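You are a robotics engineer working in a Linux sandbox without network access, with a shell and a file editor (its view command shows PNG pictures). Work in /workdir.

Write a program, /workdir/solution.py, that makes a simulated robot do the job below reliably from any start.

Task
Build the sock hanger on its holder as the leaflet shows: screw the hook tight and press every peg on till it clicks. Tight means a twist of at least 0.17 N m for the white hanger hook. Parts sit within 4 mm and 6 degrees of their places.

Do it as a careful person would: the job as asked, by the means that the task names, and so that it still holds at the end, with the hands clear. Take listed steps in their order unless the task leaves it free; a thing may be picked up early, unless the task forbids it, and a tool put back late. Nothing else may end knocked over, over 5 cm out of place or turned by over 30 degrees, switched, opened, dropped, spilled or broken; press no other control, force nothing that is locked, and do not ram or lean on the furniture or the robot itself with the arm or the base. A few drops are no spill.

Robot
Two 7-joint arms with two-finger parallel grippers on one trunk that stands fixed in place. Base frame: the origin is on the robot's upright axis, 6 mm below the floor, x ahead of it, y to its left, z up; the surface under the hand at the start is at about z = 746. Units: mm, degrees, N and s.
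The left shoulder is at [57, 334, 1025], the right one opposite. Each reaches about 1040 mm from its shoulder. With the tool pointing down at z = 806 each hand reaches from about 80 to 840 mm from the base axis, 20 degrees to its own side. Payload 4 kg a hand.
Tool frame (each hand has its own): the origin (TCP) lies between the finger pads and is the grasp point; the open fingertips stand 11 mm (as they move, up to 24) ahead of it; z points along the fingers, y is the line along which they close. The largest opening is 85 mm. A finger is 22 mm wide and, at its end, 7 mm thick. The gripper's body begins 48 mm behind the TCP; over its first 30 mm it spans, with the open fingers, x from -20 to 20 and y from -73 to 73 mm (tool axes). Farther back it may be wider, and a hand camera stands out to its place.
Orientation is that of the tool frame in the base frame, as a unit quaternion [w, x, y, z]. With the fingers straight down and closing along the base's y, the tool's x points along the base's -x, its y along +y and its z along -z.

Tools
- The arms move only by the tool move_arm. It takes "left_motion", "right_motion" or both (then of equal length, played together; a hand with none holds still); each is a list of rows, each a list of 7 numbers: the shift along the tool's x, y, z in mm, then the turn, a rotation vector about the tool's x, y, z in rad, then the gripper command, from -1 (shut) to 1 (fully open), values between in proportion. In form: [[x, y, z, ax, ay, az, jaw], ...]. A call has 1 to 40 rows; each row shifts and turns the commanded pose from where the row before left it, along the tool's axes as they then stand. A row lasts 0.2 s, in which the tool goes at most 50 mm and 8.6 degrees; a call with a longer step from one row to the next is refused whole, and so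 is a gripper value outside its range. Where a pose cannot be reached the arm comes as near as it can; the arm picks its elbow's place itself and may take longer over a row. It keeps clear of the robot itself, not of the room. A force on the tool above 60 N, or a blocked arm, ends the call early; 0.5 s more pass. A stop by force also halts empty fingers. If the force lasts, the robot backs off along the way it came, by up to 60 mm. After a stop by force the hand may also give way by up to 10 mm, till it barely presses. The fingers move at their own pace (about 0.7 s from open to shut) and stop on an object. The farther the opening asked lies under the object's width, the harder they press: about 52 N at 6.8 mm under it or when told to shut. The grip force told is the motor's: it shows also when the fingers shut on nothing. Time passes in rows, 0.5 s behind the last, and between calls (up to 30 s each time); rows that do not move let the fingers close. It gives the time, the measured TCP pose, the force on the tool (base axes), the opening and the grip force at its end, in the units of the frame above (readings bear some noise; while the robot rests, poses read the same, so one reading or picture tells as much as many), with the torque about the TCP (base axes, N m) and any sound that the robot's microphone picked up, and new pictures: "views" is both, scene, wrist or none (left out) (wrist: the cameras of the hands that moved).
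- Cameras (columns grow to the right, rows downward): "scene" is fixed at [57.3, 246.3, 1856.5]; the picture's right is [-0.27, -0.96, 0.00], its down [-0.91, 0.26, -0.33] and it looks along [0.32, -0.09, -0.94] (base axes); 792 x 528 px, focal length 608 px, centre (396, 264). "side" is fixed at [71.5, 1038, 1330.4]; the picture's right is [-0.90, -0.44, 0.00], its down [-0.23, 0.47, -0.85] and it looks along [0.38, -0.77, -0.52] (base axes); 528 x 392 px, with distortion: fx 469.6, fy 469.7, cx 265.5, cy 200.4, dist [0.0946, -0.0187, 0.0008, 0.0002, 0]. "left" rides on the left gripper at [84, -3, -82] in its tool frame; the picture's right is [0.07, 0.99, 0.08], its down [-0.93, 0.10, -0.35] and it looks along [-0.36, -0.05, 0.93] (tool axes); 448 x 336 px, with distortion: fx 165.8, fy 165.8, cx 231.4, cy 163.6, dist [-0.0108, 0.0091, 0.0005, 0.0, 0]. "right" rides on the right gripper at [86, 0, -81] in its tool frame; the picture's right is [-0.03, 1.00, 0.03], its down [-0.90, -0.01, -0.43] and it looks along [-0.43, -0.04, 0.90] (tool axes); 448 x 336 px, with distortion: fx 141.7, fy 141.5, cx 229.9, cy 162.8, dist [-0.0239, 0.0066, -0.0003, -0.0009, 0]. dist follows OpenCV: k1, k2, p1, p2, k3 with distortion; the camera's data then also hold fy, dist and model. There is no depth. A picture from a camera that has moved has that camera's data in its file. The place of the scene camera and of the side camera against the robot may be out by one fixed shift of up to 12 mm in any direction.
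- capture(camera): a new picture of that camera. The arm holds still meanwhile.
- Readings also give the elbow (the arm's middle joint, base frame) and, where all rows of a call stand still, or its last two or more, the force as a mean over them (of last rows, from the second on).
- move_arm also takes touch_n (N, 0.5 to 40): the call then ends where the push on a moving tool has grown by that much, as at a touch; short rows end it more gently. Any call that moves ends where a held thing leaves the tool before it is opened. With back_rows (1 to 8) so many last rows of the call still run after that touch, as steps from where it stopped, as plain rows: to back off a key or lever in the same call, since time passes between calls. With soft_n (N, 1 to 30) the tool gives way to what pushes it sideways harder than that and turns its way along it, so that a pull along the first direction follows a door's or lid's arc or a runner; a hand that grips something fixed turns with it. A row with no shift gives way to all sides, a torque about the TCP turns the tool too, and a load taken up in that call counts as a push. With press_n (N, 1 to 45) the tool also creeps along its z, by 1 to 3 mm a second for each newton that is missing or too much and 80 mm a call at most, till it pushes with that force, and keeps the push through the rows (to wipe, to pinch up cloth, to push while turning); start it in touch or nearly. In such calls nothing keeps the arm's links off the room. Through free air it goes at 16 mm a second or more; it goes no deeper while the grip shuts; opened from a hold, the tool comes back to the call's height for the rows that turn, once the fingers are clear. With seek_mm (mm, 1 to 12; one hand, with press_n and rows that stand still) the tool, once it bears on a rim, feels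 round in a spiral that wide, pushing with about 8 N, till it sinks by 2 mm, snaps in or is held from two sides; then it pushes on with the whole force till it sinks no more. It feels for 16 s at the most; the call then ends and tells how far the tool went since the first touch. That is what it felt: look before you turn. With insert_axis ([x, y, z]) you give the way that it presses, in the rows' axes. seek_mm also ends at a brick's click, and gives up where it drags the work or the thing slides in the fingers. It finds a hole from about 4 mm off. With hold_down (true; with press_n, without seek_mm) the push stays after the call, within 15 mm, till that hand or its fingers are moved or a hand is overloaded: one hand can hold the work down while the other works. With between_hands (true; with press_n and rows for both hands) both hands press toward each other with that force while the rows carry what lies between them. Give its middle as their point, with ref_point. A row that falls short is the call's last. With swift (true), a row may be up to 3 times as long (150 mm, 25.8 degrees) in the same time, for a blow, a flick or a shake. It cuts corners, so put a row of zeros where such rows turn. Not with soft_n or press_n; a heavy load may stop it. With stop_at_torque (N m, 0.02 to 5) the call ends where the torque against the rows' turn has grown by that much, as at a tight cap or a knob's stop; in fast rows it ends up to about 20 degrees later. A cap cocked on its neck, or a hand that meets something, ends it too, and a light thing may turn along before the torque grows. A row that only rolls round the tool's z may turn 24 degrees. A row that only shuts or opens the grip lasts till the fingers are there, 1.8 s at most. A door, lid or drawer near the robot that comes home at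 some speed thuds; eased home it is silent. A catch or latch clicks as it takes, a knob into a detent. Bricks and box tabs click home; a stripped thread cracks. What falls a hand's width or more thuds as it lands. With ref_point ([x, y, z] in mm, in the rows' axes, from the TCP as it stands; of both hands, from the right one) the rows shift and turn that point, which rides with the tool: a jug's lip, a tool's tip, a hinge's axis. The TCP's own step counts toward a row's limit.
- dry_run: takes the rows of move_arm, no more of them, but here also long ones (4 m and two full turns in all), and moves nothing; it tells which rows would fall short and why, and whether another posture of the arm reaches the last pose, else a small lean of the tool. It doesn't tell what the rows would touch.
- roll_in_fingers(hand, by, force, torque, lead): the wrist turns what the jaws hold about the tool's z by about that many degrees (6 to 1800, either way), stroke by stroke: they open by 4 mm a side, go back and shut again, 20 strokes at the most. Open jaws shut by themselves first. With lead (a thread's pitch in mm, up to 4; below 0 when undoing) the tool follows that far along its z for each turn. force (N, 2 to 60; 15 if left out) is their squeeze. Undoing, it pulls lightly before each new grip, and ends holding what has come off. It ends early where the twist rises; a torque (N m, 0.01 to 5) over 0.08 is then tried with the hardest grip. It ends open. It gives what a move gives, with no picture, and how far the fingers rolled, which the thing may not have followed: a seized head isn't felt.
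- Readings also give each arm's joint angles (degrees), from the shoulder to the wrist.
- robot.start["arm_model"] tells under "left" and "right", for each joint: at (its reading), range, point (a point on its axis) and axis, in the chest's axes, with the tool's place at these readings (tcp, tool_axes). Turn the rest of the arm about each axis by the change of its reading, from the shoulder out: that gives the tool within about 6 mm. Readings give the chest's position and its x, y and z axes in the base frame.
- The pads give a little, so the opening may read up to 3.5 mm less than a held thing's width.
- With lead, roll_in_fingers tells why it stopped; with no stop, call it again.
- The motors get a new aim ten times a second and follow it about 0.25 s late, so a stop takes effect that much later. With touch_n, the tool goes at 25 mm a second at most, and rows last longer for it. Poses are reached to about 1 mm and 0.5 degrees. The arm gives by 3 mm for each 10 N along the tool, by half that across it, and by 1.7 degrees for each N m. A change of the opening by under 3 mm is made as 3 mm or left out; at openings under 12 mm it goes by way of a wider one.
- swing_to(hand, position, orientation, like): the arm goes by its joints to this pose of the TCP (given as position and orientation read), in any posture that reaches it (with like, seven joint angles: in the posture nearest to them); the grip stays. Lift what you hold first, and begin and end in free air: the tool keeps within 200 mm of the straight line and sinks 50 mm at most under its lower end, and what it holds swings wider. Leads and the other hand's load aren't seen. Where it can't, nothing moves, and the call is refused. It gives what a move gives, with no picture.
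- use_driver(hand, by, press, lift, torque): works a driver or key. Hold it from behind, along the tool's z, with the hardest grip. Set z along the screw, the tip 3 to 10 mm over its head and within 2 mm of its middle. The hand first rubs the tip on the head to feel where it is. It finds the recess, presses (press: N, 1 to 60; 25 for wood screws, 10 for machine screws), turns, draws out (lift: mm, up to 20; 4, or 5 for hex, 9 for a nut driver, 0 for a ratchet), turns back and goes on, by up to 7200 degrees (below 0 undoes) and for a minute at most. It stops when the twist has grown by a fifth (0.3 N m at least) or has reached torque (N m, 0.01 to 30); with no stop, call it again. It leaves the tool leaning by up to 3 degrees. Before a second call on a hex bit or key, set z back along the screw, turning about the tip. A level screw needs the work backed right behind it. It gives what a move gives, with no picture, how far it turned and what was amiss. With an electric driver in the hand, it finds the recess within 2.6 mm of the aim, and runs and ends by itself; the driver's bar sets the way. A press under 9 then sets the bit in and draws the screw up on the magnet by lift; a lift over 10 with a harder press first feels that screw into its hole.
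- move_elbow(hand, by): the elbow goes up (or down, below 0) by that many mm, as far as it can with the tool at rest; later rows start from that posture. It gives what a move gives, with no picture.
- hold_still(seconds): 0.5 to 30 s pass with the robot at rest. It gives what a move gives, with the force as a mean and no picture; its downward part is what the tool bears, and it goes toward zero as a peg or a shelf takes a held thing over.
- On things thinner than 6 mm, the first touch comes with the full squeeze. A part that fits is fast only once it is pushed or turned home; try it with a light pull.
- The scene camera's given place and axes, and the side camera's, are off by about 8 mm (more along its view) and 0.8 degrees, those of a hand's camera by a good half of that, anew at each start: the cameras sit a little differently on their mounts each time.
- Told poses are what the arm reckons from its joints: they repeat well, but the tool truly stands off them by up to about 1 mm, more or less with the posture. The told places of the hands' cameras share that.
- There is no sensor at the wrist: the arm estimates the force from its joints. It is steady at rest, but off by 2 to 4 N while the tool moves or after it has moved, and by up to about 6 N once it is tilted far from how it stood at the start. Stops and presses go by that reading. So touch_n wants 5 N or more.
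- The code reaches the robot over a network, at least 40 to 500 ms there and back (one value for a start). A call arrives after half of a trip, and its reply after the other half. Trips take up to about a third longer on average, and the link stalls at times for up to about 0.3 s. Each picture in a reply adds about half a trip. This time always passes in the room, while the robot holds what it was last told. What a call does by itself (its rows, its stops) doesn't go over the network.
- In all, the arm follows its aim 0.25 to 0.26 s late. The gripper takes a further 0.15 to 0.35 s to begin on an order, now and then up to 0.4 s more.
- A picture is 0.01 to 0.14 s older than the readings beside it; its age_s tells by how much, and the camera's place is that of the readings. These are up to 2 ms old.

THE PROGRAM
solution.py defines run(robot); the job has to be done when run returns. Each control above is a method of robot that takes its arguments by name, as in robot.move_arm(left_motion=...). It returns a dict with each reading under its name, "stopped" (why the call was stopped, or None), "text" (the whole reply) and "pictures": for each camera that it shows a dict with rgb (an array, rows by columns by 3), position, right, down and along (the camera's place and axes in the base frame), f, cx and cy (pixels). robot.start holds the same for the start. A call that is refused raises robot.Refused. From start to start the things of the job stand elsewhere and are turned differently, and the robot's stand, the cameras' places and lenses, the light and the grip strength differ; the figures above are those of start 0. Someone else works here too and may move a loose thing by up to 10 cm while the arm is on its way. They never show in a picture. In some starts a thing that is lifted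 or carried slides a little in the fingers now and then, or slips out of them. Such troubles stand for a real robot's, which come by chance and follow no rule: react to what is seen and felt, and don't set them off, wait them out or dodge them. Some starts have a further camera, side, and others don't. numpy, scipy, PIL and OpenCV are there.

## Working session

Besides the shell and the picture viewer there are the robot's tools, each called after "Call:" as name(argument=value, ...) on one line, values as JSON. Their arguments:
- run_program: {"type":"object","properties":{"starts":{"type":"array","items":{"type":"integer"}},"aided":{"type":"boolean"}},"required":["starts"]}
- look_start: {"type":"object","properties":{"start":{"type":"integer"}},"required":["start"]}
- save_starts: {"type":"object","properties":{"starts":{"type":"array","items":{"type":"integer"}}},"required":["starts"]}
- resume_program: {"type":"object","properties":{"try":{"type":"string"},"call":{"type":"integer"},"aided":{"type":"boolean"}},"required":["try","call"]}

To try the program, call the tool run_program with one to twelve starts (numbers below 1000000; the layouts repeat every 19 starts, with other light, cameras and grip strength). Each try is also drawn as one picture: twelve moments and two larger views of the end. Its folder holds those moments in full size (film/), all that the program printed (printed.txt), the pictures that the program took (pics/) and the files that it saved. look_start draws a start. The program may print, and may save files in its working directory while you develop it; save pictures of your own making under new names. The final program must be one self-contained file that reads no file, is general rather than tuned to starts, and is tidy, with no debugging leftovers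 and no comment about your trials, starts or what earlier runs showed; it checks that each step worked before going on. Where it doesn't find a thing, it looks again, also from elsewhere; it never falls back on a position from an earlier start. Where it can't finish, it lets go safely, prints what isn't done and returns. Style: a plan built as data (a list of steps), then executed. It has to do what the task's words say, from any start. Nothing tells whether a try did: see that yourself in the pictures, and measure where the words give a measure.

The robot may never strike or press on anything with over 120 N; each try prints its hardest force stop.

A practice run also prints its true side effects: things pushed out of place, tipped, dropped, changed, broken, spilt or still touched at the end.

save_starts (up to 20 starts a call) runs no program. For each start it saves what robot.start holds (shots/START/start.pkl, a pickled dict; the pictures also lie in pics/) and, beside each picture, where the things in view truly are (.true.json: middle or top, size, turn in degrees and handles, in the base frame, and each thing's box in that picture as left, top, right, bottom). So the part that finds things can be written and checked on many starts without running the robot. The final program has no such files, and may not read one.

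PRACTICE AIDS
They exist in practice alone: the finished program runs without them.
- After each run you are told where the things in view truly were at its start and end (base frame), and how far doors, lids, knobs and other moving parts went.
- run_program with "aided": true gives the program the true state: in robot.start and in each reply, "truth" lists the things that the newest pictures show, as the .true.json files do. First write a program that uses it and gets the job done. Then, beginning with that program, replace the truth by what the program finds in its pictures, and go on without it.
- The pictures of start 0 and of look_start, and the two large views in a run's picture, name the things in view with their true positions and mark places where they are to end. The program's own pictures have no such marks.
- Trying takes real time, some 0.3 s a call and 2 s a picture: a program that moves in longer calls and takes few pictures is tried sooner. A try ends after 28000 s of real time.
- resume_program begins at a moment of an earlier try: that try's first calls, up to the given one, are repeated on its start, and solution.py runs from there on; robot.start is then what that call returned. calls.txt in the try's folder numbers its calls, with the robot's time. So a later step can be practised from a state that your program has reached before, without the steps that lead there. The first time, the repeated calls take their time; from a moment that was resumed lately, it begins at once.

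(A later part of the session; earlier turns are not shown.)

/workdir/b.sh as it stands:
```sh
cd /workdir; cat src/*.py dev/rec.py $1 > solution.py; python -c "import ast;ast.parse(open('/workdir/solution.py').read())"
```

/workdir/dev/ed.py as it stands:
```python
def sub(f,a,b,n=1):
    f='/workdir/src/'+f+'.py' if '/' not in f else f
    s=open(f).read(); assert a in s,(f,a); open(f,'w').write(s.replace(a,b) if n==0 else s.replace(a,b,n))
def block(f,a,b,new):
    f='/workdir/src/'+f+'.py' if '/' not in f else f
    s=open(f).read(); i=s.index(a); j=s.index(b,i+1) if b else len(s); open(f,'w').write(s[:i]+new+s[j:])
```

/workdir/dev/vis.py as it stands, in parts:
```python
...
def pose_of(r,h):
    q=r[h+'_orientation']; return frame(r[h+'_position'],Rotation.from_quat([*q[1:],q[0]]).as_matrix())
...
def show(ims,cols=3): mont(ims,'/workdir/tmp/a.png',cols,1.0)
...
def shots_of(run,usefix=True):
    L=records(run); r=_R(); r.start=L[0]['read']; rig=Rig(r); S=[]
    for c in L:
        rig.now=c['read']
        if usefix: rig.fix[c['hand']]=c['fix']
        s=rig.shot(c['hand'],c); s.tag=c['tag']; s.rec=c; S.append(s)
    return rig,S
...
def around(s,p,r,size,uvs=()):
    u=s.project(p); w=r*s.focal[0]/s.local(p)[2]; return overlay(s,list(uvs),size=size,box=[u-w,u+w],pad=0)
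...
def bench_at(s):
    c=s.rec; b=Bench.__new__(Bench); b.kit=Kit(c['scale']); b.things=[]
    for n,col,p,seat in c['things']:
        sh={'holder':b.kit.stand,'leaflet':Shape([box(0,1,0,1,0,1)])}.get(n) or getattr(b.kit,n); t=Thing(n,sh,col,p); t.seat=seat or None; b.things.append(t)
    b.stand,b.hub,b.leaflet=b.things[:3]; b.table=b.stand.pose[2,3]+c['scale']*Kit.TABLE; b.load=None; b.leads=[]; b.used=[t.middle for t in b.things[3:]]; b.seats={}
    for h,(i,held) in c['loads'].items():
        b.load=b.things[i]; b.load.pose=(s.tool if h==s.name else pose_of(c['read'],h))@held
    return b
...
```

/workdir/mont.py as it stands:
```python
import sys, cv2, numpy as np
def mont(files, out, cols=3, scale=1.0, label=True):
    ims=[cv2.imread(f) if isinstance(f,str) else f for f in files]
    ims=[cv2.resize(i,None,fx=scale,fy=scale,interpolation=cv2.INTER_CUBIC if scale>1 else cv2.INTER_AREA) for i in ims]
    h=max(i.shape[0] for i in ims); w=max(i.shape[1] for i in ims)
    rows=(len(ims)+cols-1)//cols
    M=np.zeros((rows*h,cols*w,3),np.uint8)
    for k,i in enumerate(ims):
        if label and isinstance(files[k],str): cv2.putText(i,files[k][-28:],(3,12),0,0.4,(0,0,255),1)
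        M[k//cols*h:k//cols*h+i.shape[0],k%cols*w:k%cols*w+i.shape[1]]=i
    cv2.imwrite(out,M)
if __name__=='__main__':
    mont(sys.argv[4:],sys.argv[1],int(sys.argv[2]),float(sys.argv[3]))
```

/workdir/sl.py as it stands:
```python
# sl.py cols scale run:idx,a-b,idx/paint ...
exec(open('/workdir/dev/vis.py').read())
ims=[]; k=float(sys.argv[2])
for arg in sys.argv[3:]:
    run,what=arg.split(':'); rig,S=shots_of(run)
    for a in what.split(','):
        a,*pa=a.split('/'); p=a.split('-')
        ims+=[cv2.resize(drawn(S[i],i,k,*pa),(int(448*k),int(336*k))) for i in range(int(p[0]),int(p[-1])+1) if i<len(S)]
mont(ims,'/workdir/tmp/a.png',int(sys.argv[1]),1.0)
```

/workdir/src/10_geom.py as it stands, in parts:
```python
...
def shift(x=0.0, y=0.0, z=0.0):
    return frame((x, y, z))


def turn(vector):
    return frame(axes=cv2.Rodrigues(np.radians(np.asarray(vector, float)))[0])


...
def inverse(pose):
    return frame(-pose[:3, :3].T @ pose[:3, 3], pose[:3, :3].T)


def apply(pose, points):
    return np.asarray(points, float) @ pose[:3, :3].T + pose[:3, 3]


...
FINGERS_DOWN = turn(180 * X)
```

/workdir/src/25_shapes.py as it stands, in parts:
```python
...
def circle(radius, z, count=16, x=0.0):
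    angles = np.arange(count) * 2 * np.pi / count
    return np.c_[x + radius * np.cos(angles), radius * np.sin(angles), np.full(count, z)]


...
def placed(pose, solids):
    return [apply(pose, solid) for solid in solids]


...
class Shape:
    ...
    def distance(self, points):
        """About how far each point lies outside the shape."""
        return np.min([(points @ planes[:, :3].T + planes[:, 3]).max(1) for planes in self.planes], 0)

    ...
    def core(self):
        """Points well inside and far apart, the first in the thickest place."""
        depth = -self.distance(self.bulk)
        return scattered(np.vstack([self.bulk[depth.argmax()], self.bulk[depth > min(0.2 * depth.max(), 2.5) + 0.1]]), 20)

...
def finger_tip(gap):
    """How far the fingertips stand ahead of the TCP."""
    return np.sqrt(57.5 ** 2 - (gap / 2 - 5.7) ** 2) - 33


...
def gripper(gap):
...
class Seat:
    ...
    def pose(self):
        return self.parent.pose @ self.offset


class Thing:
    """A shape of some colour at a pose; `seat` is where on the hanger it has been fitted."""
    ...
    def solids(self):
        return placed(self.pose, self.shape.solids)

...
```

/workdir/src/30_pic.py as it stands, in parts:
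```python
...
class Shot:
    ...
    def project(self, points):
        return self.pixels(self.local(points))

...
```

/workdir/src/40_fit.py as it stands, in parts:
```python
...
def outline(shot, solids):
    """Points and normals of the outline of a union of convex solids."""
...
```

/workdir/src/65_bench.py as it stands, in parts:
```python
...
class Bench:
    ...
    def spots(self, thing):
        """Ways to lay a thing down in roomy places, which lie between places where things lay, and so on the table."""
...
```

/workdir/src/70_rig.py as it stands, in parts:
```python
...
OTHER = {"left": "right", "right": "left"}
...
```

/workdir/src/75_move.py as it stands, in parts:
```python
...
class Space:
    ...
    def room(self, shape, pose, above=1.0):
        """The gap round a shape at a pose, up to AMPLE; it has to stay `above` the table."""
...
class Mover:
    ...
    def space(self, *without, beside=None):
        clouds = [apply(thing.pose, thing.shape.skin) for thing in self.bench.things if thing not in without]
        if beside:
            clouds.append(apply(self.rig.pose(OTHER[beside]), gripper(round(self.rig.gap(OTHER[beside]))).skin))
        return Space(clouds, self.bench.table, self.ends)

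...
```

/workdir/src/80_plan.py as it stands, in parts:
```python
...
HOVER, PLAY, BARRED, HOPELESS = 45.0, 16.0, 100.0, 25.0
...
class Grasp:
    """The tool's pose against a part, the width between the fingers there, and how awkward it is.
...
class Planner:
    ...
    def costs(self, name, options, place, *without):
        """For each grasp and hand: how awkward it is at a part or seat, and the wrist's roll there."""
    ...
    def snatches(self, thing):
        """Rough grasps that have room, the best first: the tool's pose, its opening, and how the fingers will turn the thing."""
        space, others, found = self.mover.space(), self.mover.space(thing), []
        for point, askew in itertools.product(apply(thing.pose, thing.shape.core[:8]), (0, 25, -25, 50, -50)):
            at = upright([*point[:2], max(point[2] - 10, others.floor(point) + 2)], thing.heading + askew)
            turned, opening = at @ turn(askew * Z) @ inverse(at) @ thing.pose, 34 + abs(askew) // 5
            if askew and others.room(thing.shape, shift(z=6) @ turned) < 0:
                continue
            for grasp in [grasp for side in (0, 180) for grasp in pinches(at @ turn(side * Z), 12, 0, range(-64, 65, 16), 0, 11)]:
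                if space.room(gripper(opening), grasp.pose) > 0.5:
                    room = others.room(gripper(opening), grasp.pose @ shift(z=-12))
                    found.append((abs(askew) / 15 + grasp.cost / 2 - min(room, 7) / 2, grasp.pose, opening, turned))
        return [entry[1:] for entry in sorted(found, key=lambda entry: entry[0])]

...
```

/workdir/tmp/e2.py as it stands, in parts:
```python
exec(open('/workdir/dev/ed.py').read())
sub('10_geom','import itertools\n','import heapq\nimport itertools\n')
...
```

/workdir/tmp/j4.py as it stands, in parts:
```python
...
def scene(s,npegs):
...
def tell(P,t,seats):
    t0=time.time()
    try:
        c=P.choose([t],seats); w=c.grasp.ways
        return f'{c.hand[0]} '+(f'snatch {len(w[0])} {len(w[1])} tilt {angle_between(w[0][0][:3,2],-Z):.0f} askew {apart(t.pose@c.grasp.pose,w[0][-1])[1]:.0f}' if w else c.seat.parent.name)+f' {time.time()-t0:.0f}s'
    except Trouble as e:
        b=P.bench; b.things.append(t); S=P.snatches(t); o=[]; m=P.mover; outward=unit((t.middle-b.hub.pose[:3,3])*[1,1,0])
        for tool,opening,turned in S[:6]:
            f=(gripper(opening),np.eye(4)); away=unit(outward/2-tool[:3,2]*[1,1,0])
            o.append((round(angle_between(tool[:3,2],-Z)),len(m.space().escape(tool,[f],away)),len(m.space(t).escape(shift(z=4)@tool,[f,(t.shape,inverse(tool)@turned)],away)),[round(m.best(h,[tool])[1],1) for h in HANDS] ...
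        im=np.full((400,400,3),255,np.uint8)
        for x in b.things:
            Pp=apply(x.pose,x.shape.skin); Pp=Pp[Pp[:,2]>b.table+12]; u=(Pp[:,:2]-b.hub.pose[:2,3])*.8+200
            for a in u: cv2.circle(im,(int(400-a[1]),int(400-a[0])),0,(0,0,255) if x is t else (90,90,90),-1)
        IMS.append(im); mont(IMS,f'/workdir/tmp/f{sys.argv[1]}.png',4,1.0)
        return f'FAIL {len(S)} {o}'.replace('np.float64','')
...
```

View /workdir/tmp/f1.png

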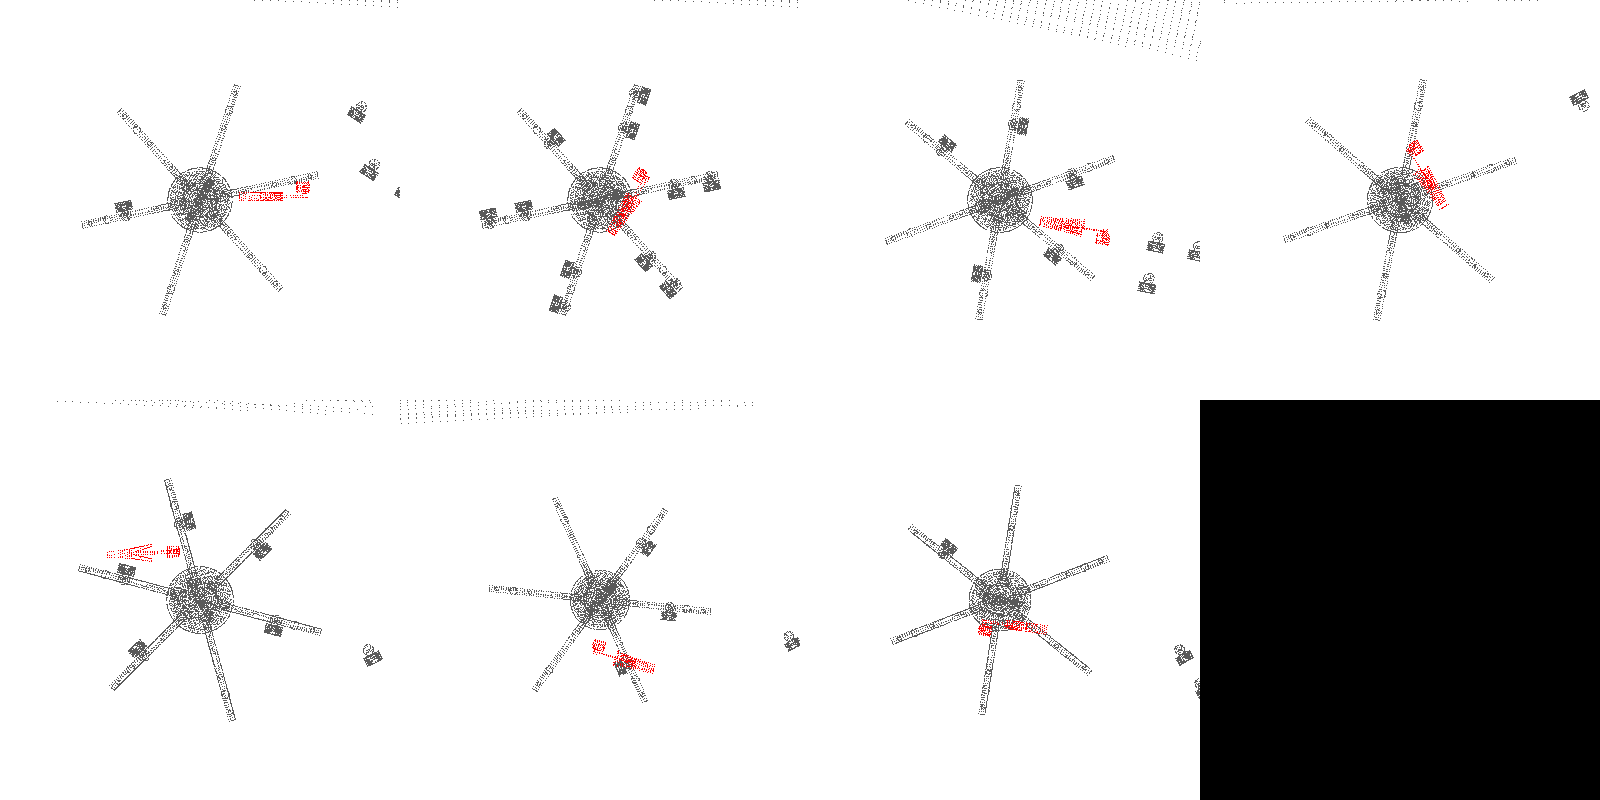

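```bash
cd /workdir; cat > tmp/e3.py <<'E'
exec(open('/workdir/dev/ed.py').read())
sub('80_plan','thing.shape.core[:8]), (0, 25, -25, 50, -50))','thing.shape.core), range(-60, 61, 10))')
sub('80_plan','34 + abs(askew) // 5','28 + abs(askew) // 5')
sub('80_plan','range(-64, 65, 16), 0, 11)','(24, 0, -20, -36, -50, -62, -70), 0, 11)')
sub('tmp/j4.py',"        im=np.full","        if S: g=Grasp(inverse(turned)@tool,opening-PLAY,0); o.append(np.array([P.costs('peg',[g],sp,t)[0][0] for sp in b.spots(t)]).min(0).round()); o.append(np.round([sp.pose[:2,3] for sp in b.spots(t)[::8]]).tolist())\n        im=np.full")
E
python tmp/e3.py
export OMP_NUM_THREADS=1; (timeout 500 python tmp/j4.py 0 10 > tmp/o0.txt 2>&1 &  timeout 500 python tmp/j4.py 1 11 > tmp/o1.txt 2>&1; wait); cat tmp/o0.txt tmp/o1.txt | cut -c1-320
```

```text
hook17 l snatch 19 19 tilt 0 askew 0 25s
16 7 r 82 l snatch 19 19 tilt 50 askew 0 28s
10 11 r 63 FAIL 9 [(62, 19, 24, [(inf), (0.0)]), (70, 19, 23, [(inf), (0.2)]), (70, 19, 24, [(inf), (0.2)]), (62, 19, 23, [(1.2), (0.7)]), (70, 19, 24, [(0.9), (inf)]), (70, 19, 25, [(0.8), (inf)]), array([1., 2.]), [[426.0, 280.0], [553.0, -324.0], [352.0, 187.0]]]
18 11 r 75 FAIL 4 [(70, 19, 0, [(1.1), (inf)]), (50, 19, 0, [(0.2), (0.0)]), (62, 0, 0, [(0.5), (0.0)]), (70, 19, 0, [(0.4), (0.3)]), array([1., 3.]), [[539.0, 250.0], [399.0, -403.0], [389.0, 280.0]]]
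13 10 r 81 FAIL 0 []
6 3 r 43 FAIL 0 []
13 2 r 64 r snatch 19 19 tilt 36 askew 10 27s
3 10 r 47 FAIL 0 []
12 1 r 109 r arm 3s
8 0 r 115 l arm 3s
15 9 r 75 l arm 1s
8 6 r 100 r snatch 19 19 tilt 36 askew 0 23s
1 0 r 76 r snatch 19 19 tilt 70 askew 0 32s
6 1 r 94 r snatch 19 19 tilt 36 askew 10 23s
5 8 r 76 l snatch 19 19 tilt 62 askew 0 29s
6 11 r 33 FAIL 0 []
10 5 r 101 r snatch 19 19 tilt 0 askew 20 23s
5 10 r 87 l snatch 19 20 tilt 50 askew 0 22s
17 0 r 48 FAIL 0 []
15 5 r 92 l snatch 19 19 tilt 62 askew 30 29s
12 3 r 76 l snatch 19 20 tilt 70 askew 60 19s
3 1 r 41 FAIL 0 []
```

```bash
cd /workdir; cat > tmp/j5.py <<'E'
import sys; sys.argv+=['x']; __name__='x'; exec(open('tmp/j4.py').read())
L,b,P,seats=scene(3,int(sys.argv[1])); k=b.kit; b.things=[t for t in b.things if np.linalg.norm((t.middle-b.hub.middle)[:2])<160]
b.things.append(Thing('hook',k.hook,'plastic',b.hub.pose@turn(40*Z))); sp=P.mover.space(); g=gripper(0); print(k.scale)
for r in (30,42,55,70,85):
    o=[]
    for az in (0,15,30,45):
        pt=b.hub.pose@turn(az*Z)@shift(r,0,k.BASE_TOP*k.scale+9)@turn((30-az)*Z); best=(-99,)
        for a,t,roll in itertools.product(range(-20,21,10),(35,45,55,65,72),range(0,360,30)):
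            tool=pt@turn(a*Z)@turn(t*Y)@turn(roll*Z)@shift(z=finger_tip(0))@FINGERS_DOWN
            best=max(best,(round(sp.room(g,tool)),a,t,roll))
        o.append(best)
    print(r,*o)
E
export OMP_NUM_THREADS=1; (timeout 500 python tmp/j5.py 0 > tmp/o0.txt 2>&1 &  timeout 500 python tmp/j5.py 11 > tmp/o1.txt 2>&1; wait); cat tmp/o0.txt tmp/o1.txt | cut -c1-320
```

```text
0.9421364985163204
30 (-2, 20, 55, 90) (-2, 0, 55, 60) (-1, 10, 55, 90) (-2, 0, 55, 300)
42 (1, 20, 55, 90) (0, 0, 55, 60) (2, 10, 55, 90) (0, 0, 55, 300)
55 (3, 20, 55, 270) (2, 20, 55, 270) (2, 10, 55, 270) (2, 0, 45, 300)
70 (2, 20, 55, 270) (3, 20, 55, 270) (3, 20, 45, 270) (3, -20, 45, 90)
85 (2, 20, 55, 240) (3, 20, 35, 270) (3, 20, 35, 270) (3, -10, 45, 90)
0.9421364985163204
30 (-8, 0, 55, 240) (-6, 0, 45, 240) (-4, -10, 55, 60) (-6, 0, 55, 90)
42 (-4, 0, 55, 60) (-2, 10, 55, 300) (-2, -10, 55, 60) (-2, -20, 55, 90)
55 (3, 20, 55, 270) (2, 10, 55, 270) (2, -10, 55, 90) (2, -20, 55, 90)
70 (2, 20, 55, 270) (3, 20, 55, 270) (3, -10, 45, 90) (2, -20, 55, 90)
85 (1, 20, 55, 270) (3, 20, 35, 270) (3, 10, 35, 270) (1, -10, 55, 150)
```

```bash
cd /workdir
sh b.sh
```

```text
(no output)
```

Call:
run_program(starts=[36,23,25,26,29], aided=true)

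```text
start 36: the program ran to its end; ended at 2923 s after 1021 calls; force stops 0; side effects: none; picture: runs/024_start36/film.png
truly, at the start (base frame, mm): teal hanger arm middle [436.0, 297.0, 758.0], turned 5.0 degrees; teal hanger arm middle [465.0, 214.0, 758.0], turned -25.0 degrees; teal hanger arm middle [357.0, 357.0, 758.0], turned 9.0 degrees; teal hanger arm middle [519.0, 247.0, 758.0], turned -3.0 degrees; teal hanger arm middle [630.0, 53.0, 758.0], turned 97.0 degrees; teal hanger arm middle [496.0, 409.0, 758.0], turned -129.0 degrees; white hanger hook middle [331.0, -96.0, 779.0], turned 100.0 degrees; pink sock peg middle [590.0, 400.0, 795.0], turned -56.0 degrees; pink sock peg middle [548.0, -250.0, 795.0], turned 118.0 degrees; pink sock peg middle [572.0, -297.0, 795.0], turned 118.0 degrees; pink sock peg middle [663.0, 386.0, 795.0], turned -56.0 degrees; pink sock peg middle [692.0, 342.0, 795.0], turned -56.0 degrees; pink sock peg middle [571.0, -179.0, 795.0], turned 118.0 degrees; yellow sock peg middle [634.0, 430.0, 795.0], turned -57.0 degrees; yellow sock peg middle [649.0, 313.0, 795.0], turned -57.0 degrees; yellow sock peg middle [595.0, -226.0, 795.0], turned 117.0 degrees
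truly, at the end (base frame, mm): teal hanger arm middle [454.0, 145.0, 851.0], turned 89.0 degrees; teal hanger arm middle [525.0, 18.0, 851.0], turned -30.0 degrees; teal hanger arm middle [451.0, -25.0, 851.0], turned -90.0 degrees; teal hanger arm middle [526.0, 101.0, 851.0], turned 29.0 degrees; teal hanger arm middle [377.0, 19.0, 851.0], turned -151.0 degrees; teal hanger arm middle [379.0, 105.0, 851.0], turned 149.0 degrees; white hanger hook middle [452.0, 60.0, 918.0], turned -136.0 degrees; pink sock peg middle [365.0, 18.0, 825.0], turned -150.0 degrees; pink sock peg middle [538.0, 102.0, 825.0], turned 28.0 degrees; pink sock peg middle [372.0, 114.0, 825.0], turned 150.0 degrees; pink sock peg middle [532.0, 8.0, 825.0], turned -29.0 degrees; pink sock peg middle [459.0, 156.0, 825.0], turned 89.0 degrees; pink sock peg middle [446.0, -36.0, 825.0], turned -91.0 degrees; yellow sock peg middle [333.0, 138.0, 825.0], turned 149.0 degrees; yellow sock peg middle [460.0, 202.0, 825.0], turned 89.0 degrees; yellow sock peg middle [571.0, -15.0, 825.0], turned -30.0 degrees
Could not fit arm 1 yet: the left hand was stopped: stopped in row 10 (left hand): the force on the tool changed by as much as was
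Could not fit arm 1 yet: the left hand was stopped: stopped in row 10 (left hand): the force on the tool changed by as much as was
Could not fit arm 1 yet: the left hand was stopped: stopped in row 10 (left hand): the force on the tool changed by as much as was
Could not press on inner peg 3 yet: the left hand was stopped: stopped (left hand): the held thing left the tool; the commanded po
Could not press on inner peg 3 yet: the peg did not come out
Could not press on inner peg 3 yet: the peg does not get to its seat
Could not press on inner peg 3 yet: the peg did not come out
The hanger is built.

start 23: the program ran to its end; ended at 2062 s after 865 calls; force stops 0; side effects: none; picture: runs/024_start23/film.png
truly, at the start (base frame, mm): teal hanger arm middle [400.0, 376.0, 747.0], turned -167.0 degrees; teal hanger arm middle [294.0, 281.0, 747.0], turned -112.0 degrees; teal hanger arm middle [400.0, 474.0, 747.0], turned 9.0 degrees; teal hanger arm middle [519.0, 343.0, 747.0], turned -8.0 degrees; teal hanger arm middle [548.0, 437.0, 747.0], turned 2.0 degrees; teal hanger arm middle [316.0, 610.0, 747.0], turned 83.0 degrees; white hanger hook middle [454.0, 598.0, 769.0], turned 36.0 degrees; yellow sock peg middle [624.0, -120.0, 785.0], turned -98.0 degrees; yellow sock peg middle [382.0, -88.0, 785.0], turned -83.0 degrees; yellow sock peg middle [617.0, -173.0, 785.0], turned -98.0 degrees; yellow sock peg middle [396.0, -194.0, 785.0], turned -83.0 degrees; yellow sock peg middle [342.0, -201.0, 785.0], turned -83.0 degrees; yellow sock peg middle [564.0, -167.0, 785.0], turned -98.0 degrees; pink sock peg middle [577.0, -60.0, 785.0], turned -97.0 degrees; pink sock peg middle [329.0, -95.0, 785.0], turned -82.0 degrees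; pink sock peg middle [630.0, -67.0, 785.0], turned -97.0 degrees
truly, at the end (base frame, mm): teal hanger arm middle [433.0, 252.0, 842.0], turned 91.0 degrees; teal hanger arm middle [438.0, 79.0, 842.0], turned -88.0 degrees; teal hanger arm middle [358.0, 205.0, 842.0], turned 153.0 degrees; teal hanger arm middle [361.0, 120.0, 842.0], turned -148.0 degrees; teal hanger arm middle [511.0, 126.0, 842.0], turned -27.0 degrees; teal hanger arm middle [508.0, 211.0, 842.0], turned 32.0 degrees; white hanger hook middle [434.0, 165.0, 910.0], turned 178.0 degrees; yellow sock peg middle [433.0, 68.0, 815.0], turned -87.0 degrees; yellow sock peg middle [349.0, 118.0, 815.0], turned -147.0 degrees; yellow sock peg middle [350.0, 214.0, 815.0], turned 153.0 degrees; yellow sock peg middle [438.0, 263.0, 815.0], turned 91.0 degrees; yellow sock peg middle [519.0, 116.0, 815.0], turned -26.0 degrees; yellow sock peg middle [520.0, 213.0, 815.0], turned 33.0 degrees; pink sock peg middle [309.0, 235.0, 815.0], turned 151.0 degrees; pink sock peg middle [438.0, 309.0, 815.0], turned 91.0 degrees; pink sock peg middle [310.0, 93.0, 815.0], turned -149.0 degrees
Could not press on inner peg 3 yet: the peg does not go in
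The hanger is built.

start 25: the program ran to its end; ended at 1289 s after 544 calls; force stops 0; side effects: none; picture: runs/024_start25/film.png
truly, at the start (base frame, mm): teal hanger arm middle [494.0, 195.0, 755.0], turned -34.0 degrees; teal hanger arm middle [345.0, 189.0, 755.0], turned -16.0 degrees; teal hanger arm middle [370.0, 283.0, 755.0], turned -13.0 degrees; teal hanger arm middle [529.0, 434.0, 755.0], turned 83.0 degrees; teal hanger arm middle [640.0, -43.0, 755.0], turned -106.0 degrees; teal hanger arm middle [288.0, 70.0, 755.0], turned 97.0 degrees; white hanger hook middle [414.0, 416.0, 776.0], turned -152.0 degrees; yellow sock peg middle [508.0, -167.0, 792.0], turned -121.0 degrees; yellow sock peg middle [378.0, -244.0, 792.0], turned -88.0 degrees; yellow sock peg middle [328.0, -298.0, 792.0], turned -88.0 degrees; yellow sock peg middle [379.0, -296.0, 792.0], turned -88.0 degrees; yellow sock peg middle [452.0, -254.0, 792.0], turned -121.0 degrees; yellow sock peg middle [381.0, -348.0, 792.0], turned -88.0 degrees; pink sock peg middle [496.0, -283.0, 792.0], turned -123.0 degrees; pink sock peg middle [552.0, -195.0, 792.0], turned -123.0 degrees; pink sock peg middle [480.0, -211.0, 792.0], turned -123.0 degrees
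truly, at the end (base frame, mm): teal hanger arm middle [362.0, -35.0, 847.0], turned -151.0 degrees; teal hanger arm middle [508.0, 49.0, 847.0], turned 30.0 degrees; teal hanger arm middle [433.0, -77.0, 847.0], turned -92.0 degrees; teal hanger arm middle [436.0, 90.0, 847.0], turned 88.0 degrees; teal hanger arm middle [507.0, -37.0, 847.0], turned -32.0 degrees; teal hanger arm middle [363.0, 50.0, 847.0], turned 148.0 degrees; white hanger hook middle [435.0, 6.0, 913.0], turned -96.0 degrees; yellow sock peg middle [350.0, -37.0, 821.0], turned -148.0 degrees; yellow sock peg middle [520.0, 50.0, 821.0], turned 32.0 degrees; yellow sock peg middle [514.0, -47.0, 821.0], turned -30.0 degrees; yellow sock peg middle [442.0, 101.0, 821.0], turned 89.0 degrees; yellow sock peg middle [428.0, -88.0, 821.0], turned -90.0 degrees; yellow sock peg middle [357.0, 60.0, 821.0], turned 149.0 degrees; pink sock peg middle [558.0, 72.0, 821.0], turned 30.0 degrees; pink sock peg middle [311.0, -58.0, 821.0], turned -151.0 degrees; pink sock peg middle [319.0, 84.0, 821.0], turned 149.0 degrees
The hanger is built.

start 26: the program ran to its end; ended at 1494 s after 671 calls; force stops 0; side effects: none; picture: runs/024_start26/film.png
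truly, at the start (base frame, mm): teal hanger arm middle [312.0, 390.0, 750.0], turned -171.0 degrees; teal hanger arm middle [257.0, 66.0, 750.0], turned -128.0 degrees; teal hanger arm middle [306.0, 330.0, 750.0], turned -8.0 degrees; teal hanger arm middle [579.0, -57.0, 750.0], turned -62.0 degrees; teal hanger arm middle [544.0, 183.0, 750.0], turned 156.0 degrees; teal hanger arm middle [483.0, 387.0, 750.0], turned 111.0 degrees; white hanger hook middle [358.0, 223.0, 771.0], turned -14.0 degrees; pink sock peg middle [365.0, -275.0, 786.0], turned -94.0 degrees; pink sock peg middle [492.0, -243.0, 786.0], turned -105.0 degrees; pink sock peg middle [370.0, -174.0, 786.0], turned -94.0 degrees; pink sock peg middle [554.0, -207.0, 786.0], turned -105.0 degrees; pink sock peg middle [541.0, -256.0, 786.0], turned -102.0 degrees; pink sock peg middle [319.0, -172.0, 786.0], turned -94.0 degrees; yellow sock peg middle [367.0, -225.0, 786.0], turned -93.0 degrees; yellow sock peg middle [567.0, -158.0, 786.0], turned -103.0 degrees; yellow sock peg middle [317.0, -222.0, 786.0], turned -93.0 degrees
truly, at the end (base frame, mm): teal hanger arm middle [346.0, 72.0, 840.0], turned 148.0 degrees; teal hanger arm middle [344.0, -10.0, 840.0], turned -151.0 degrees; teal hanger arm middle [413.0, -52.0, 840.0], turned -92.0 degrees; teal hanger arm middle [485.0, -13.0, 840.0], turned -31.0 degrees; teal hanger arm middle [417.0, 111.0, 840.0], turned 89.0 degrees; teal hanger arm middle [487.0, 69.0, 840.0], turned 29.0 degrees; white hanger hook middle [415.0, 29.0, 904.0], turned -99.0 degrees; pink sock peg middle [422.0, 121.0, 814.0], turned 89.0 degrees; pink sock peg middle [498.0, 70.0, 814.0], turned 30.0 degrees; pink sock peg middle [408.0, -63.0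, 814.0], turned -92.0 degrees; pink sock peg middle [492.0, -23.0, 814.0], turned -31.0 degrees; pink sock peg middle [339.0, 82.0, 814.0], turned 149.0 degrees; pink sock peg middle [333.0, -11.0, 814.0], turned -152.0 degrees; yellow sock peg middle [537.0, 91.0, 814.0], turned 28.0 degrees; yellow sock peg middle [423.0, 165.0, 814.0], turned 91.0 degrees; yellow sock peg middle [529.0, -45.0, 814.0], turned -32.0 degrees
Could not set the hook on the hub yet: it found no way there; nothing moved
Could not set the hook on the hub yet: the hook is not seen in its seat
The hanger is built.

start 29: the program ran to its end; ended at 1255 s after 567 calls; force stops 0; side effects: none; picture: runs/024_start29/film.png
truly, at the start (base frame, mm): teal hanger arm middle [358.0, 122.0, 756.0], turned 68.0 degrees; teal hanger arm middle [370.0, 249.0, 756.0], turned 3.0 degrees; teal hanger arm middle [414.0, 313.0, 756.0], turned 0.0 degrees; teal hanger arm middle [493.0, 158.0, 756.0], turned -3.0 degrees; teal hanger arm middle [546.0, 242.0, 756.0], turned -5.0 degrees; teal hanger arm middle [370.0, 381.0, 756.0], turned 10.0 degrees; white hanger hook middle [515.0, 441.0, 777.0], turned 69.0 degrees; pink sock peg middle [382.0, -239.0, 792.0], turned -101.0 degrees; pink sock peg middle [581.0, -188.0, 792.0], turned -76.0 degrees; pink sock peg middle [422.0, -301.0, 792.0], turned -101.0 degrees; pink sock peg middle [594.0, -239.0, 792.0], turned -76.0 degrees; pink sock peg middle [531.0, -201.0, 792.0], turned -76.0 degrees; pink sock peg middle [607.0, -290.0, 792.0], turned -76.0 degrees; yellow sock peg middle [393.0, -188.0, 792.0], turned -102.0 degrees; yellow sock peg middle [444.0, -199.0, 792.0], turned -102.0 degrees; yellow sock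 peg middle [433.0, -250.0, 792.0], turned -102.0 degrees
truly, at the end (base frame, mm): teal hanger arm middle [422.0, 46.0, 849.0], turned 151.0 degrees; teal hanger arm middle [497.0, 89.0, 849.0], turned 89.0 degrees; teal hanger arm middle [423.0, -38.0, 849.0], turned -150.0 degrees; teal hanger arm middle [571.0, -38.0, 849.0], turned -30.0 degrees; teal hanger arm middle [569.0, 49.0, 849.0], turned 32.0 degrees; teal hanger arm middle [496.0, -80.0, 849.0], turned -91.0 degrees; white hanger hook middle [496.0, 5.0, 915.0], turned 90.0 degrees; pink sock peg middle [490.0, -91.0, 822.0], turned -91.0 degrees; pink sock peg middle [581.0, 50.0, 822.0], turned 31.0 degrees; pink sock peg middle [578.0, -47.0, 822.0], turned -29.0 degrees; pink sock peg middle [415.0, 55.0, 822.0], turned 151.0 degrees; pink sock peg middle [502.0, 100.0, 822.0], turned 89.0 degrees; pink sock peg middle [411.0, -40.0, 822.0], turned -150.0 degrees; yellow sock peg middle [502.0, 146.0, 822.0], turned 91.0 degrees; yellow sock peg middle [620.0, 74.0, 822.0], turned 33.0 degrees; yellow sock peg middle [372.0, -63.0, 822.0], turned -151.0 degrees
The hanger is built.
```

```bash
cd /workdir; python sm.py '024_start36' | cut -c1-420; python sm.py '024_start2[36]' 'hook|inner peg 3|outer'| cut -c1-330
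```

```text
== 024_start36
find holder 0 
look round with left h 41s L L L L L L L L L L
look round with right  42s L L L L L L L L L L
read leaflet 0 
find all parts 0 
fit arm 1 0 17s l0w8 !! the left hand was stopped: stopped in row 10 (left hand): t
fit arm 1 1 6s l0w8 !! the left hand was stopped: stopped in row 10 (left hand): t
fit arm 1 2 15s l0w8 !! the left hand was stopped: stopped in row 10 (left hand): t
fit arm 1 3 30s r12w8 T-0.4
fit arm 2 0 37s r0w8 T-0.6
fit arm 3 0 30s l0w8 T-0.6
fit arm 4 0 37s l12w8 T-0.6
fit arm 5 0 39s l0w8 T-1.2
fit arm 6 0 27s l0w8 T-0.4
set hook on hub 0 44s l84w9 L L T2.2
screw hook tight 0 312s 25/0.00 12/0.11 16/0.25 0/0.25 0/0.38 0/0.43
square hanger for inne 37s | -3.6 -2.7 -3.4 -3.1 -3.6 -2.9 HOLD l24 |GRIP -3.7 | 0.0 1.0 0.4 0.7 0.4 0.8
inner 1 0 32s l0w20 0.1 T0.7 snap[-2 2 6] 0.2
inner 2 0 37s l0w20 0.8 T1.2 snap[-4 1 10] 0.9
inner 3 0 19s l0w20 !! the left hand was stopped: stopped (left hand): the held th
inner 3 1 93s L L L L l20w20SPOT !! the peg did not come out
inner 3 2 820s L L L L l0w12SPOT T0.0[3.1 -0.2 0.0 0.0 0.1 0.0] L L L L l0w12SPOT F-0.8[5.3 0.5 -0.8 -0.1 -0.1 -0.1] L L L L l0w12SPOT F0.4[4.1 0.9 0.4 -0.1 0.1 0.3] L L L L l0w12SPOT F-0.4[3.8 0.1 -0.4 -0.0 -0.3 0.0] L L L L l0w12SPOT F-0.4[2.2 0.2 -0.4 -0.1 -0.0 0.1] L L L L l0w12SPOT F0.2[5.1 -0.2 0.2 0.4 -0.1 -0.1] L L L L l0w12SPOT F-0.0[4.1 0.5 -0.0 0.0 0.0 0.3] L L L L l0w12SPOT F0.4[4.3 -0.4 0.4 -0.1 0.1 0.0]
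inner 3 3 588s L L L L l0w12SPOT T-0.1[3.1 -0.7 -0.1 0.1 0.1 0.1] L L L L l0w12SPOT T-0.3[3.2 0.4 -0.3 0.0 0.1 0.1] L L L L l0w12SPOT T-0.1[3.2 -0.3 -0.1 -0.1 0.2 -0.2] L L L L l0w12SPOT T-0.2[2.7 -0.2 -0.2 -0.0 -0.0 0.1] L L L L l0w12SPOT SEEK F-0.1[5.8 -0.1 -0.1 0.0 0.1 0.1] L L L L l20w14SPOT !! the peg did not come out
inner 3 4 72s L L L l58w20 0.9 T-1.8 snap[0 1 6] -0.7
inner 4 0 57s r12w20 0.3 SEEK T1.0 snap[-2 -3 22] 0.4
inner 5 0 84s r0w20 L L 0.9 T3.7 upto[3 1 -1] -0.3 HOLD r0 -0.5 snap[-2 -1 14]
inner 6 0 34s r0w20 0.7 SEEK T0.9 snap[-2 -2 14] 0.3
square hanger for oute 3s | 0.8 0.5 -0.2 -1.2 0.4 1.6
outer 1 0 39s r0w20 0.3 snap@touch T-0.4 0.4
outer 2 0 40s r0w20 1.6 SEEK snap[-1 -1 0] T-0.2 1.6
outer 3 0 35s r0w20 -1.2 T1.4 snap[-2 -4 9] -0.0
outer 4 0 36s l0w20 0.2 T0.7 snap[-1 2 4] 0.2
outer 5 0 36s l0w20 0.1 T0.7 snap[1 1 10] -0.2
outer 6 0 38s l0w20 -0.9 T0.5 snap[2 0 10] 0.1
leave hanger square on 1s | -0.2 1.0 -0.1 0.4 -0.2 1.4
take hands away 0 0s
== 024_start23
set hook on hub 0 33s l72w9 T1.3
screw hook tight 0 381s 22/-0.01 14/0.00 4/0.22 0/0.33 0/0.38
inner 3 0 126s l0w20 -0.9 SEEK F-3.6[0.6 -6.5 -3.6 0.3 0.2 -0.0] -4.1 SEEK F-5.7[1.8 -0.8 -5.7 1.5 0.3 0.4] -4.0 SEEK F-5.1 !! the peg does not go in SEEK T0.4[1.7 -0.2 0.4 -0.3 0.4 -0.2]
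inner 3 1 110s L L L L r12w20 0.6 T0.7 snap[-2 0 29] 0.5
square hanger for oute 12s | -0.1 0.0 0.7 -1.2 -1.6 0.8
outer 1 0 72s l0w20 0.4 T1.4 upto[-1 2 16] HOLD r0 0.1 upto[2 0 6] snap[0 3 27] 0.8
outer 2 0 91s r0w20 -0.3 SEEK T0.8[-0.7 -2.9 0.8 0.1 -0.2 -0.0] upto[-3 -3 16] HOLD l0 -1.5 upto[-2 0 9] snap[-1 0 28] -0.5
outer 3 0 100s l0w20 L L -1.8 T1.1 upto[-1 1 14] HOLD r0 -0.4 upto[1 1 6] snap[-1 1 33] -0.5
outer 4 0 78s l0w20 -0.4 T0.4 upto[1 3 16] HOLD r0 0.5 upto[0 0 9] snap[1 1 31] -0.8
outer 5 0 95s r0w20 0.5 SEEK T0.5 upto[0 2 15] HOLD l0 -0.8 upto[-1 2 9] snap[0 3 28] 1.4
outer 6 0 77s r0w20 1.0 T1.3 upto[0 0 12] HOLD l0 -1.2 upto[-2 2 9] snap[0 -2 26] -0.1
== 024_start26
set hook on hub 0 40s l84w8 !! it found no way there; nothing moved T1.5
set hook on hub 1 129s L L L L l84w8 L L T-0.3 !! the hook is not seen in its seat
set hook on hub 2 28s L L L L
screw hook tight 0 345s 12/0.27 0/0.31 0/0.36
inner 3 0 44s r0w19 -1.0 T0.7 snap[0 1 9] 0.2
square hanger for oute 11s | 0.2 -0.4 -0.6 -0.7 0.3 0.2
outer 1 0 60s r0w19 0.0 T0.8 upto[-2 -1 17] HOLD l24 -0.8 upto[-1 -1 10] snap[-1 -2 23] 0.0
outer 2 0 42s l12w19 0.5 T1.2 snap[0 0 12] 0.2
outer 3 0 60s l0w19 -0.6 T0.5 upto[1 1 16] HOLD r0 -0.6 upto[-1 -1 11] snap[1 1 13] -0.3
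outer 4 0 39s r0w19 0.2 T0.8 snap[0 -2 12] 0.3
outer 5 0 33s r12w19 -0.3 T0.4 snap[0 0 12] -0.3
outer 6 0 30s r12w19 -0.3 T0.9 snap[1 -2 15] -0.0
```

```bash
cd /workdir; sed -n '/STEP fit arm 1 0/,/STEP fit arm 2/p' runs/024_start36/out.txt | grep -v swing | cut -c1-150 | head -36; OMP_NUM_THREADS=1 python sl.py 3 1.3 024_start36:24-26
```

```text
STEP fit arm 1 0 cpu 30 call 42
 > choose left at [465.7, 213.7, 758.2] to [451.2, 42.1, 840.9] hub tilt 0 w 8
  121 move l [ 400  521 1146] err [0.1, 1.4, -0.2] 0.0 F[0.0, -1.1, -2.9] Tz -0.02 gap 24.0 
  pic 24 hover
 > confirm true[-1.8, -0.4, -0.2] -0 t0 [1.0, 0.4, -0.0, 0.1, 0.0, -0.2] q0.93 [0.0, -0.0, 0.0, 0.0, -0.0, -0.2] q0.70
  136 move l [444 224 775] err [0.4, -0.5, 12.6] 0.3 F[-1.5, -0.3, 0.8] Tz 0.02 gap 24.0 touch_n=9 stopped in row 10 (left hand): the force on 
Could not fit arm 1 yet: the left hand was stopped: stopped in row 10 (left hand): the force on the tool changed by as much as was asked; the commande
  138 move l [444 224 832] err [-0.2, 0.5, -0.1] 0.1 F[-0.8, -0.8, -3.4] Tz -0.12 gap 24.0 
STEP fit arm 1 1 cpu 36 call 48
 > choose left at [466.8, 213.7, 758.2] to [435.4, 51.7, 840.9] hub tilt 0 w 8
  143 move l [444 224 832] err [-0.2, 0.5, -0.2] 0.1 F[-0.7, -0.7, -3.4] Tz -0.12 gap 24.0 
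  pic 25 hover
 > confirm true[-1.6, -0.4, -0.1] -0 t0 [-0.1, -0.0, -0.0, 0.3, 0.0, -0.1] q0.93 [0.0, -0.0, 0.0, -0.4, -0.0, -0.1] q0.69
  147 move l [444 224 775] err [0.2, -0.7, 12.4] 0.2 F[-0.2, -0.6, -1.1] Tz 0.03 gap 24.0 touch_n=9 stopped in row 10 (left hand): the force on 
Could not fit arm 1 yet: the left hand was stopped: stopped in row 10 (left hand): the force on the tool changed by as much as was asked; the commande
  149 move l [444 224 832] err [-0.4, 0.2, 0.0] 0.1 F[0.5, -0.8, -2.8] Tz -0.02 gap 24.0 
STEP fit arm 1 2 cpu 41 call 53
 > choose left at [466.6, 213.7, 758.1] to [467.3, 51.0, 840.9] hub tilt 0 w 8
  154 move l [444 224 832] err [-0.4, 0.2, -0.1] 0.1 F[0.5, -0.6, -2.7] Tz -0.02 gap 24.0 
  164 move l [444 224 820] err [-0.2, -0.4, -0.1] 0.1 F[-2.1, 0.1, -0.1] Tz 0.03 gap 24.0 
  pic 26 hover
 > confirm true[-0.8, -0.4, -0.1] -1 t0 [-0.8, -0.0, 0.0, -0.3, -0.0, 0.2] q0.99 [0.7, -0.0, 0.0, 0.5, -0.0, 0.1] q0.86
  167 move l [443 225 775] err [0.2, -1.0, 12.3] 0.4 F[-1.7, -1.3, 0.7] Tz -0.04 gap 24.0 touch_n=9 stopped in row 10 (left hand): the force on 
Could not fit arm 1 yet: the left hand was stopped: stopped in row 10 (left hand): the force on the tool changed by as much as was asked; the commande
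  169 move l [443 224 832] err [-0.1, 0.7, 0.3] 0.2 F[-1.9, -0.3, -3.1] Tz -0.13 gap 24.0 
STEP fit arm 1 3 cpu 45 call 59
 > choose right at [465.9, 214.0, 758.1] to [467.3, 51.0, 840.9] hub tilt 12 w 8
  175 move r [ 400 -400 1147] err [0.4, 0.1, -0.5] 0.1 F[-2.5, -0.8, -1.3] Tz 0.02 gap 24.3 
  186 move r [449 222 821] err [0.3, -0.4, -0.4] 0.1 F[-0.5, -0.6, -1.1] Tz -0.12 gap 24.3 
  pic 27 hover
 > confirm true[0.6, -0.0, -0.1] -1 t0 [-1.4, -0.4, -0.0, -0.5, -0.0, -0.0] q0.94 [0.0, -0.0, 0.0, -0.3, -0.0, -0.2] q0.68
  189 move r [447 222 776] err [0.1, 0.1, -0.2] 0.2 F[-1.4, 0.3, 0.2] Tz -0.14 gap 24.3 touch_n=9 
  190 move r [448 222 776] err [0.0, 0.0, 0.1] 0.0 F[-1.3, 0.0, 0.0] Tz -0.15 gap 8.3 
  191 move r [447 222 801] err [0.0, -0.3, 0.4] 0.2 F[-0.8, -0.4, -1.1] Tz -0.07 gap 8.3 
  192 move r [447 222 826] err [-0.6, -1.0, -0.5] 0.2 F[-1.0, -0.6, -0.9] Tz -0.04 gap 8.3 
  193 move r [447 222 931] err [-0.3, 0.3, 1.1] 0.4 F[0.2, 0.8, -2.5] Tz -0.17 gap 8.3 
```

View /workdir/tmp/a.png

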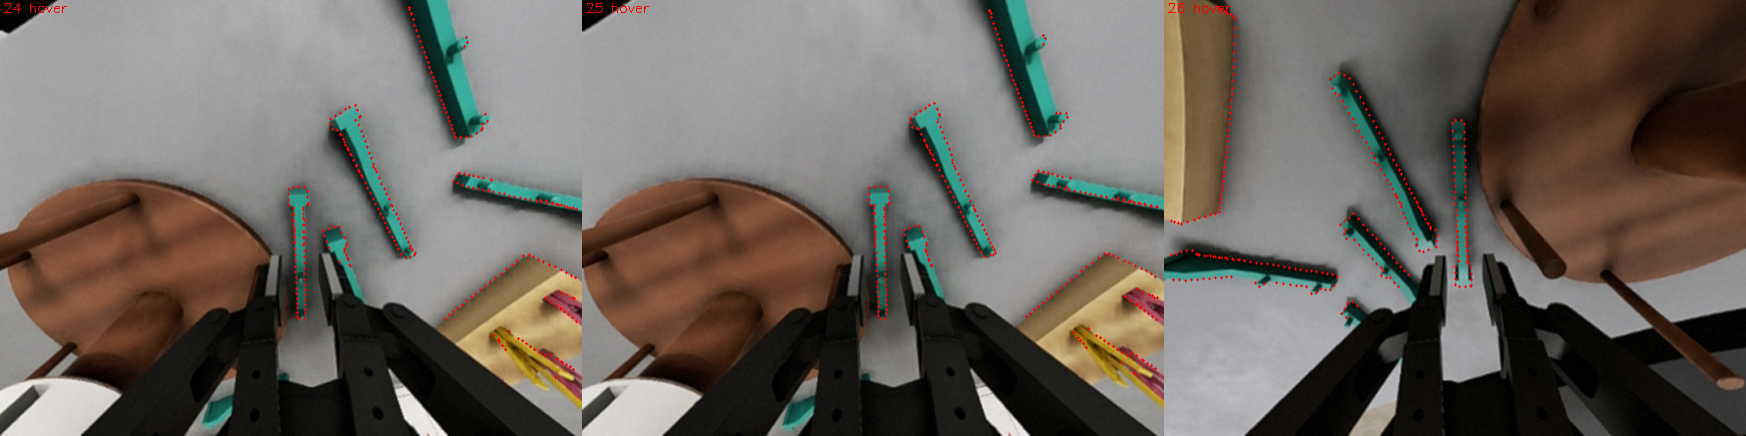

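```bash
cd /workdir; cat > tmp/n2.py <<'E'
exec(open('dev/vis.py').read())
rig,S=shots_of('024_start36')
for i,dz in((24,12.5),(26,12.3),(27,0)):
  s=S[i]; b=bench_at(s); tool=shift(z=-45+dz)@s.tool
  g=gripper(24)
  for t in b.things:
    P=apply(inverse(tool)@t.pose,t.shape.skin); d=g.distance(P)
    for lo,hi in((-300,-40),(-40,50)):
      e=np.where((P[:,2]>lo)&(P[:,2]<hi),d,99)
      if e.min()<15: print(i,t.name,e.min().round(1),P[e.argmin()])
  top=apply(inverse(tool)@b.hub.pose,circle(120.3,-23.3,6)*b.kit.scale); print(top[np.abs(top[:,1]).argmin()],b.kit.scale)
# pictures that show the other gripper close by
ims=[]
for run in ('024_start36','024_start23','024_start26'):
  rig,S=shots_of(run)
  for i,s in enumerate(S):
    if s.tag=='look' and s.rec.get('loads'):
      h=OTHER[s.name]; T=pose_of(s.rec['read'],h); g=gripper(round(s.rec['read'][h+'_finger_gap']))
      P,N=outline(s,placed(T,g.solids[:8])); ims.append(around(s,apply(T,[0,0,-60]),130,500,[s.project(P)[::3]]))
show(ims[:8],4)
E
OMP_NUM_THREADS=1 python tmp/n2.py
```

```text
24 holder 4.5 [-24.55 -36.42 -52.24]
24 holder 4.7 [-24.68 -34.44 -24.72]
24 arm 2.0 [-0.21 21.99 18.02]
24 arm 7.7 [-16.65   4.34  29.35]
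[-29.59 -36.35 -52.2 ] 0.9891307857458691
26 holder 3.1 [ 23.12  36.12 -52.94]
26 holder 3.3 [ 23.33  34.43 -25.41]
26 arm 1.5 [ -1.12 -21.52  17.98]
26 arm 7.8 [16.28 -4.23 29.08]
[ 28.17  36.05 -52.92] 0.9891307857458691
27 holder 6.2 [-31.89 -32.86 -58.22]
27 holder 3.3 [-23.28 -34.61 -23.86]
27 arm 1.2 [ 8.87 24.16  5.36]
27 arm 7.8 [-18.51   4.2   27.4 ]
[-35.41 -36.38 -57.44] 0.9891307857458691
```

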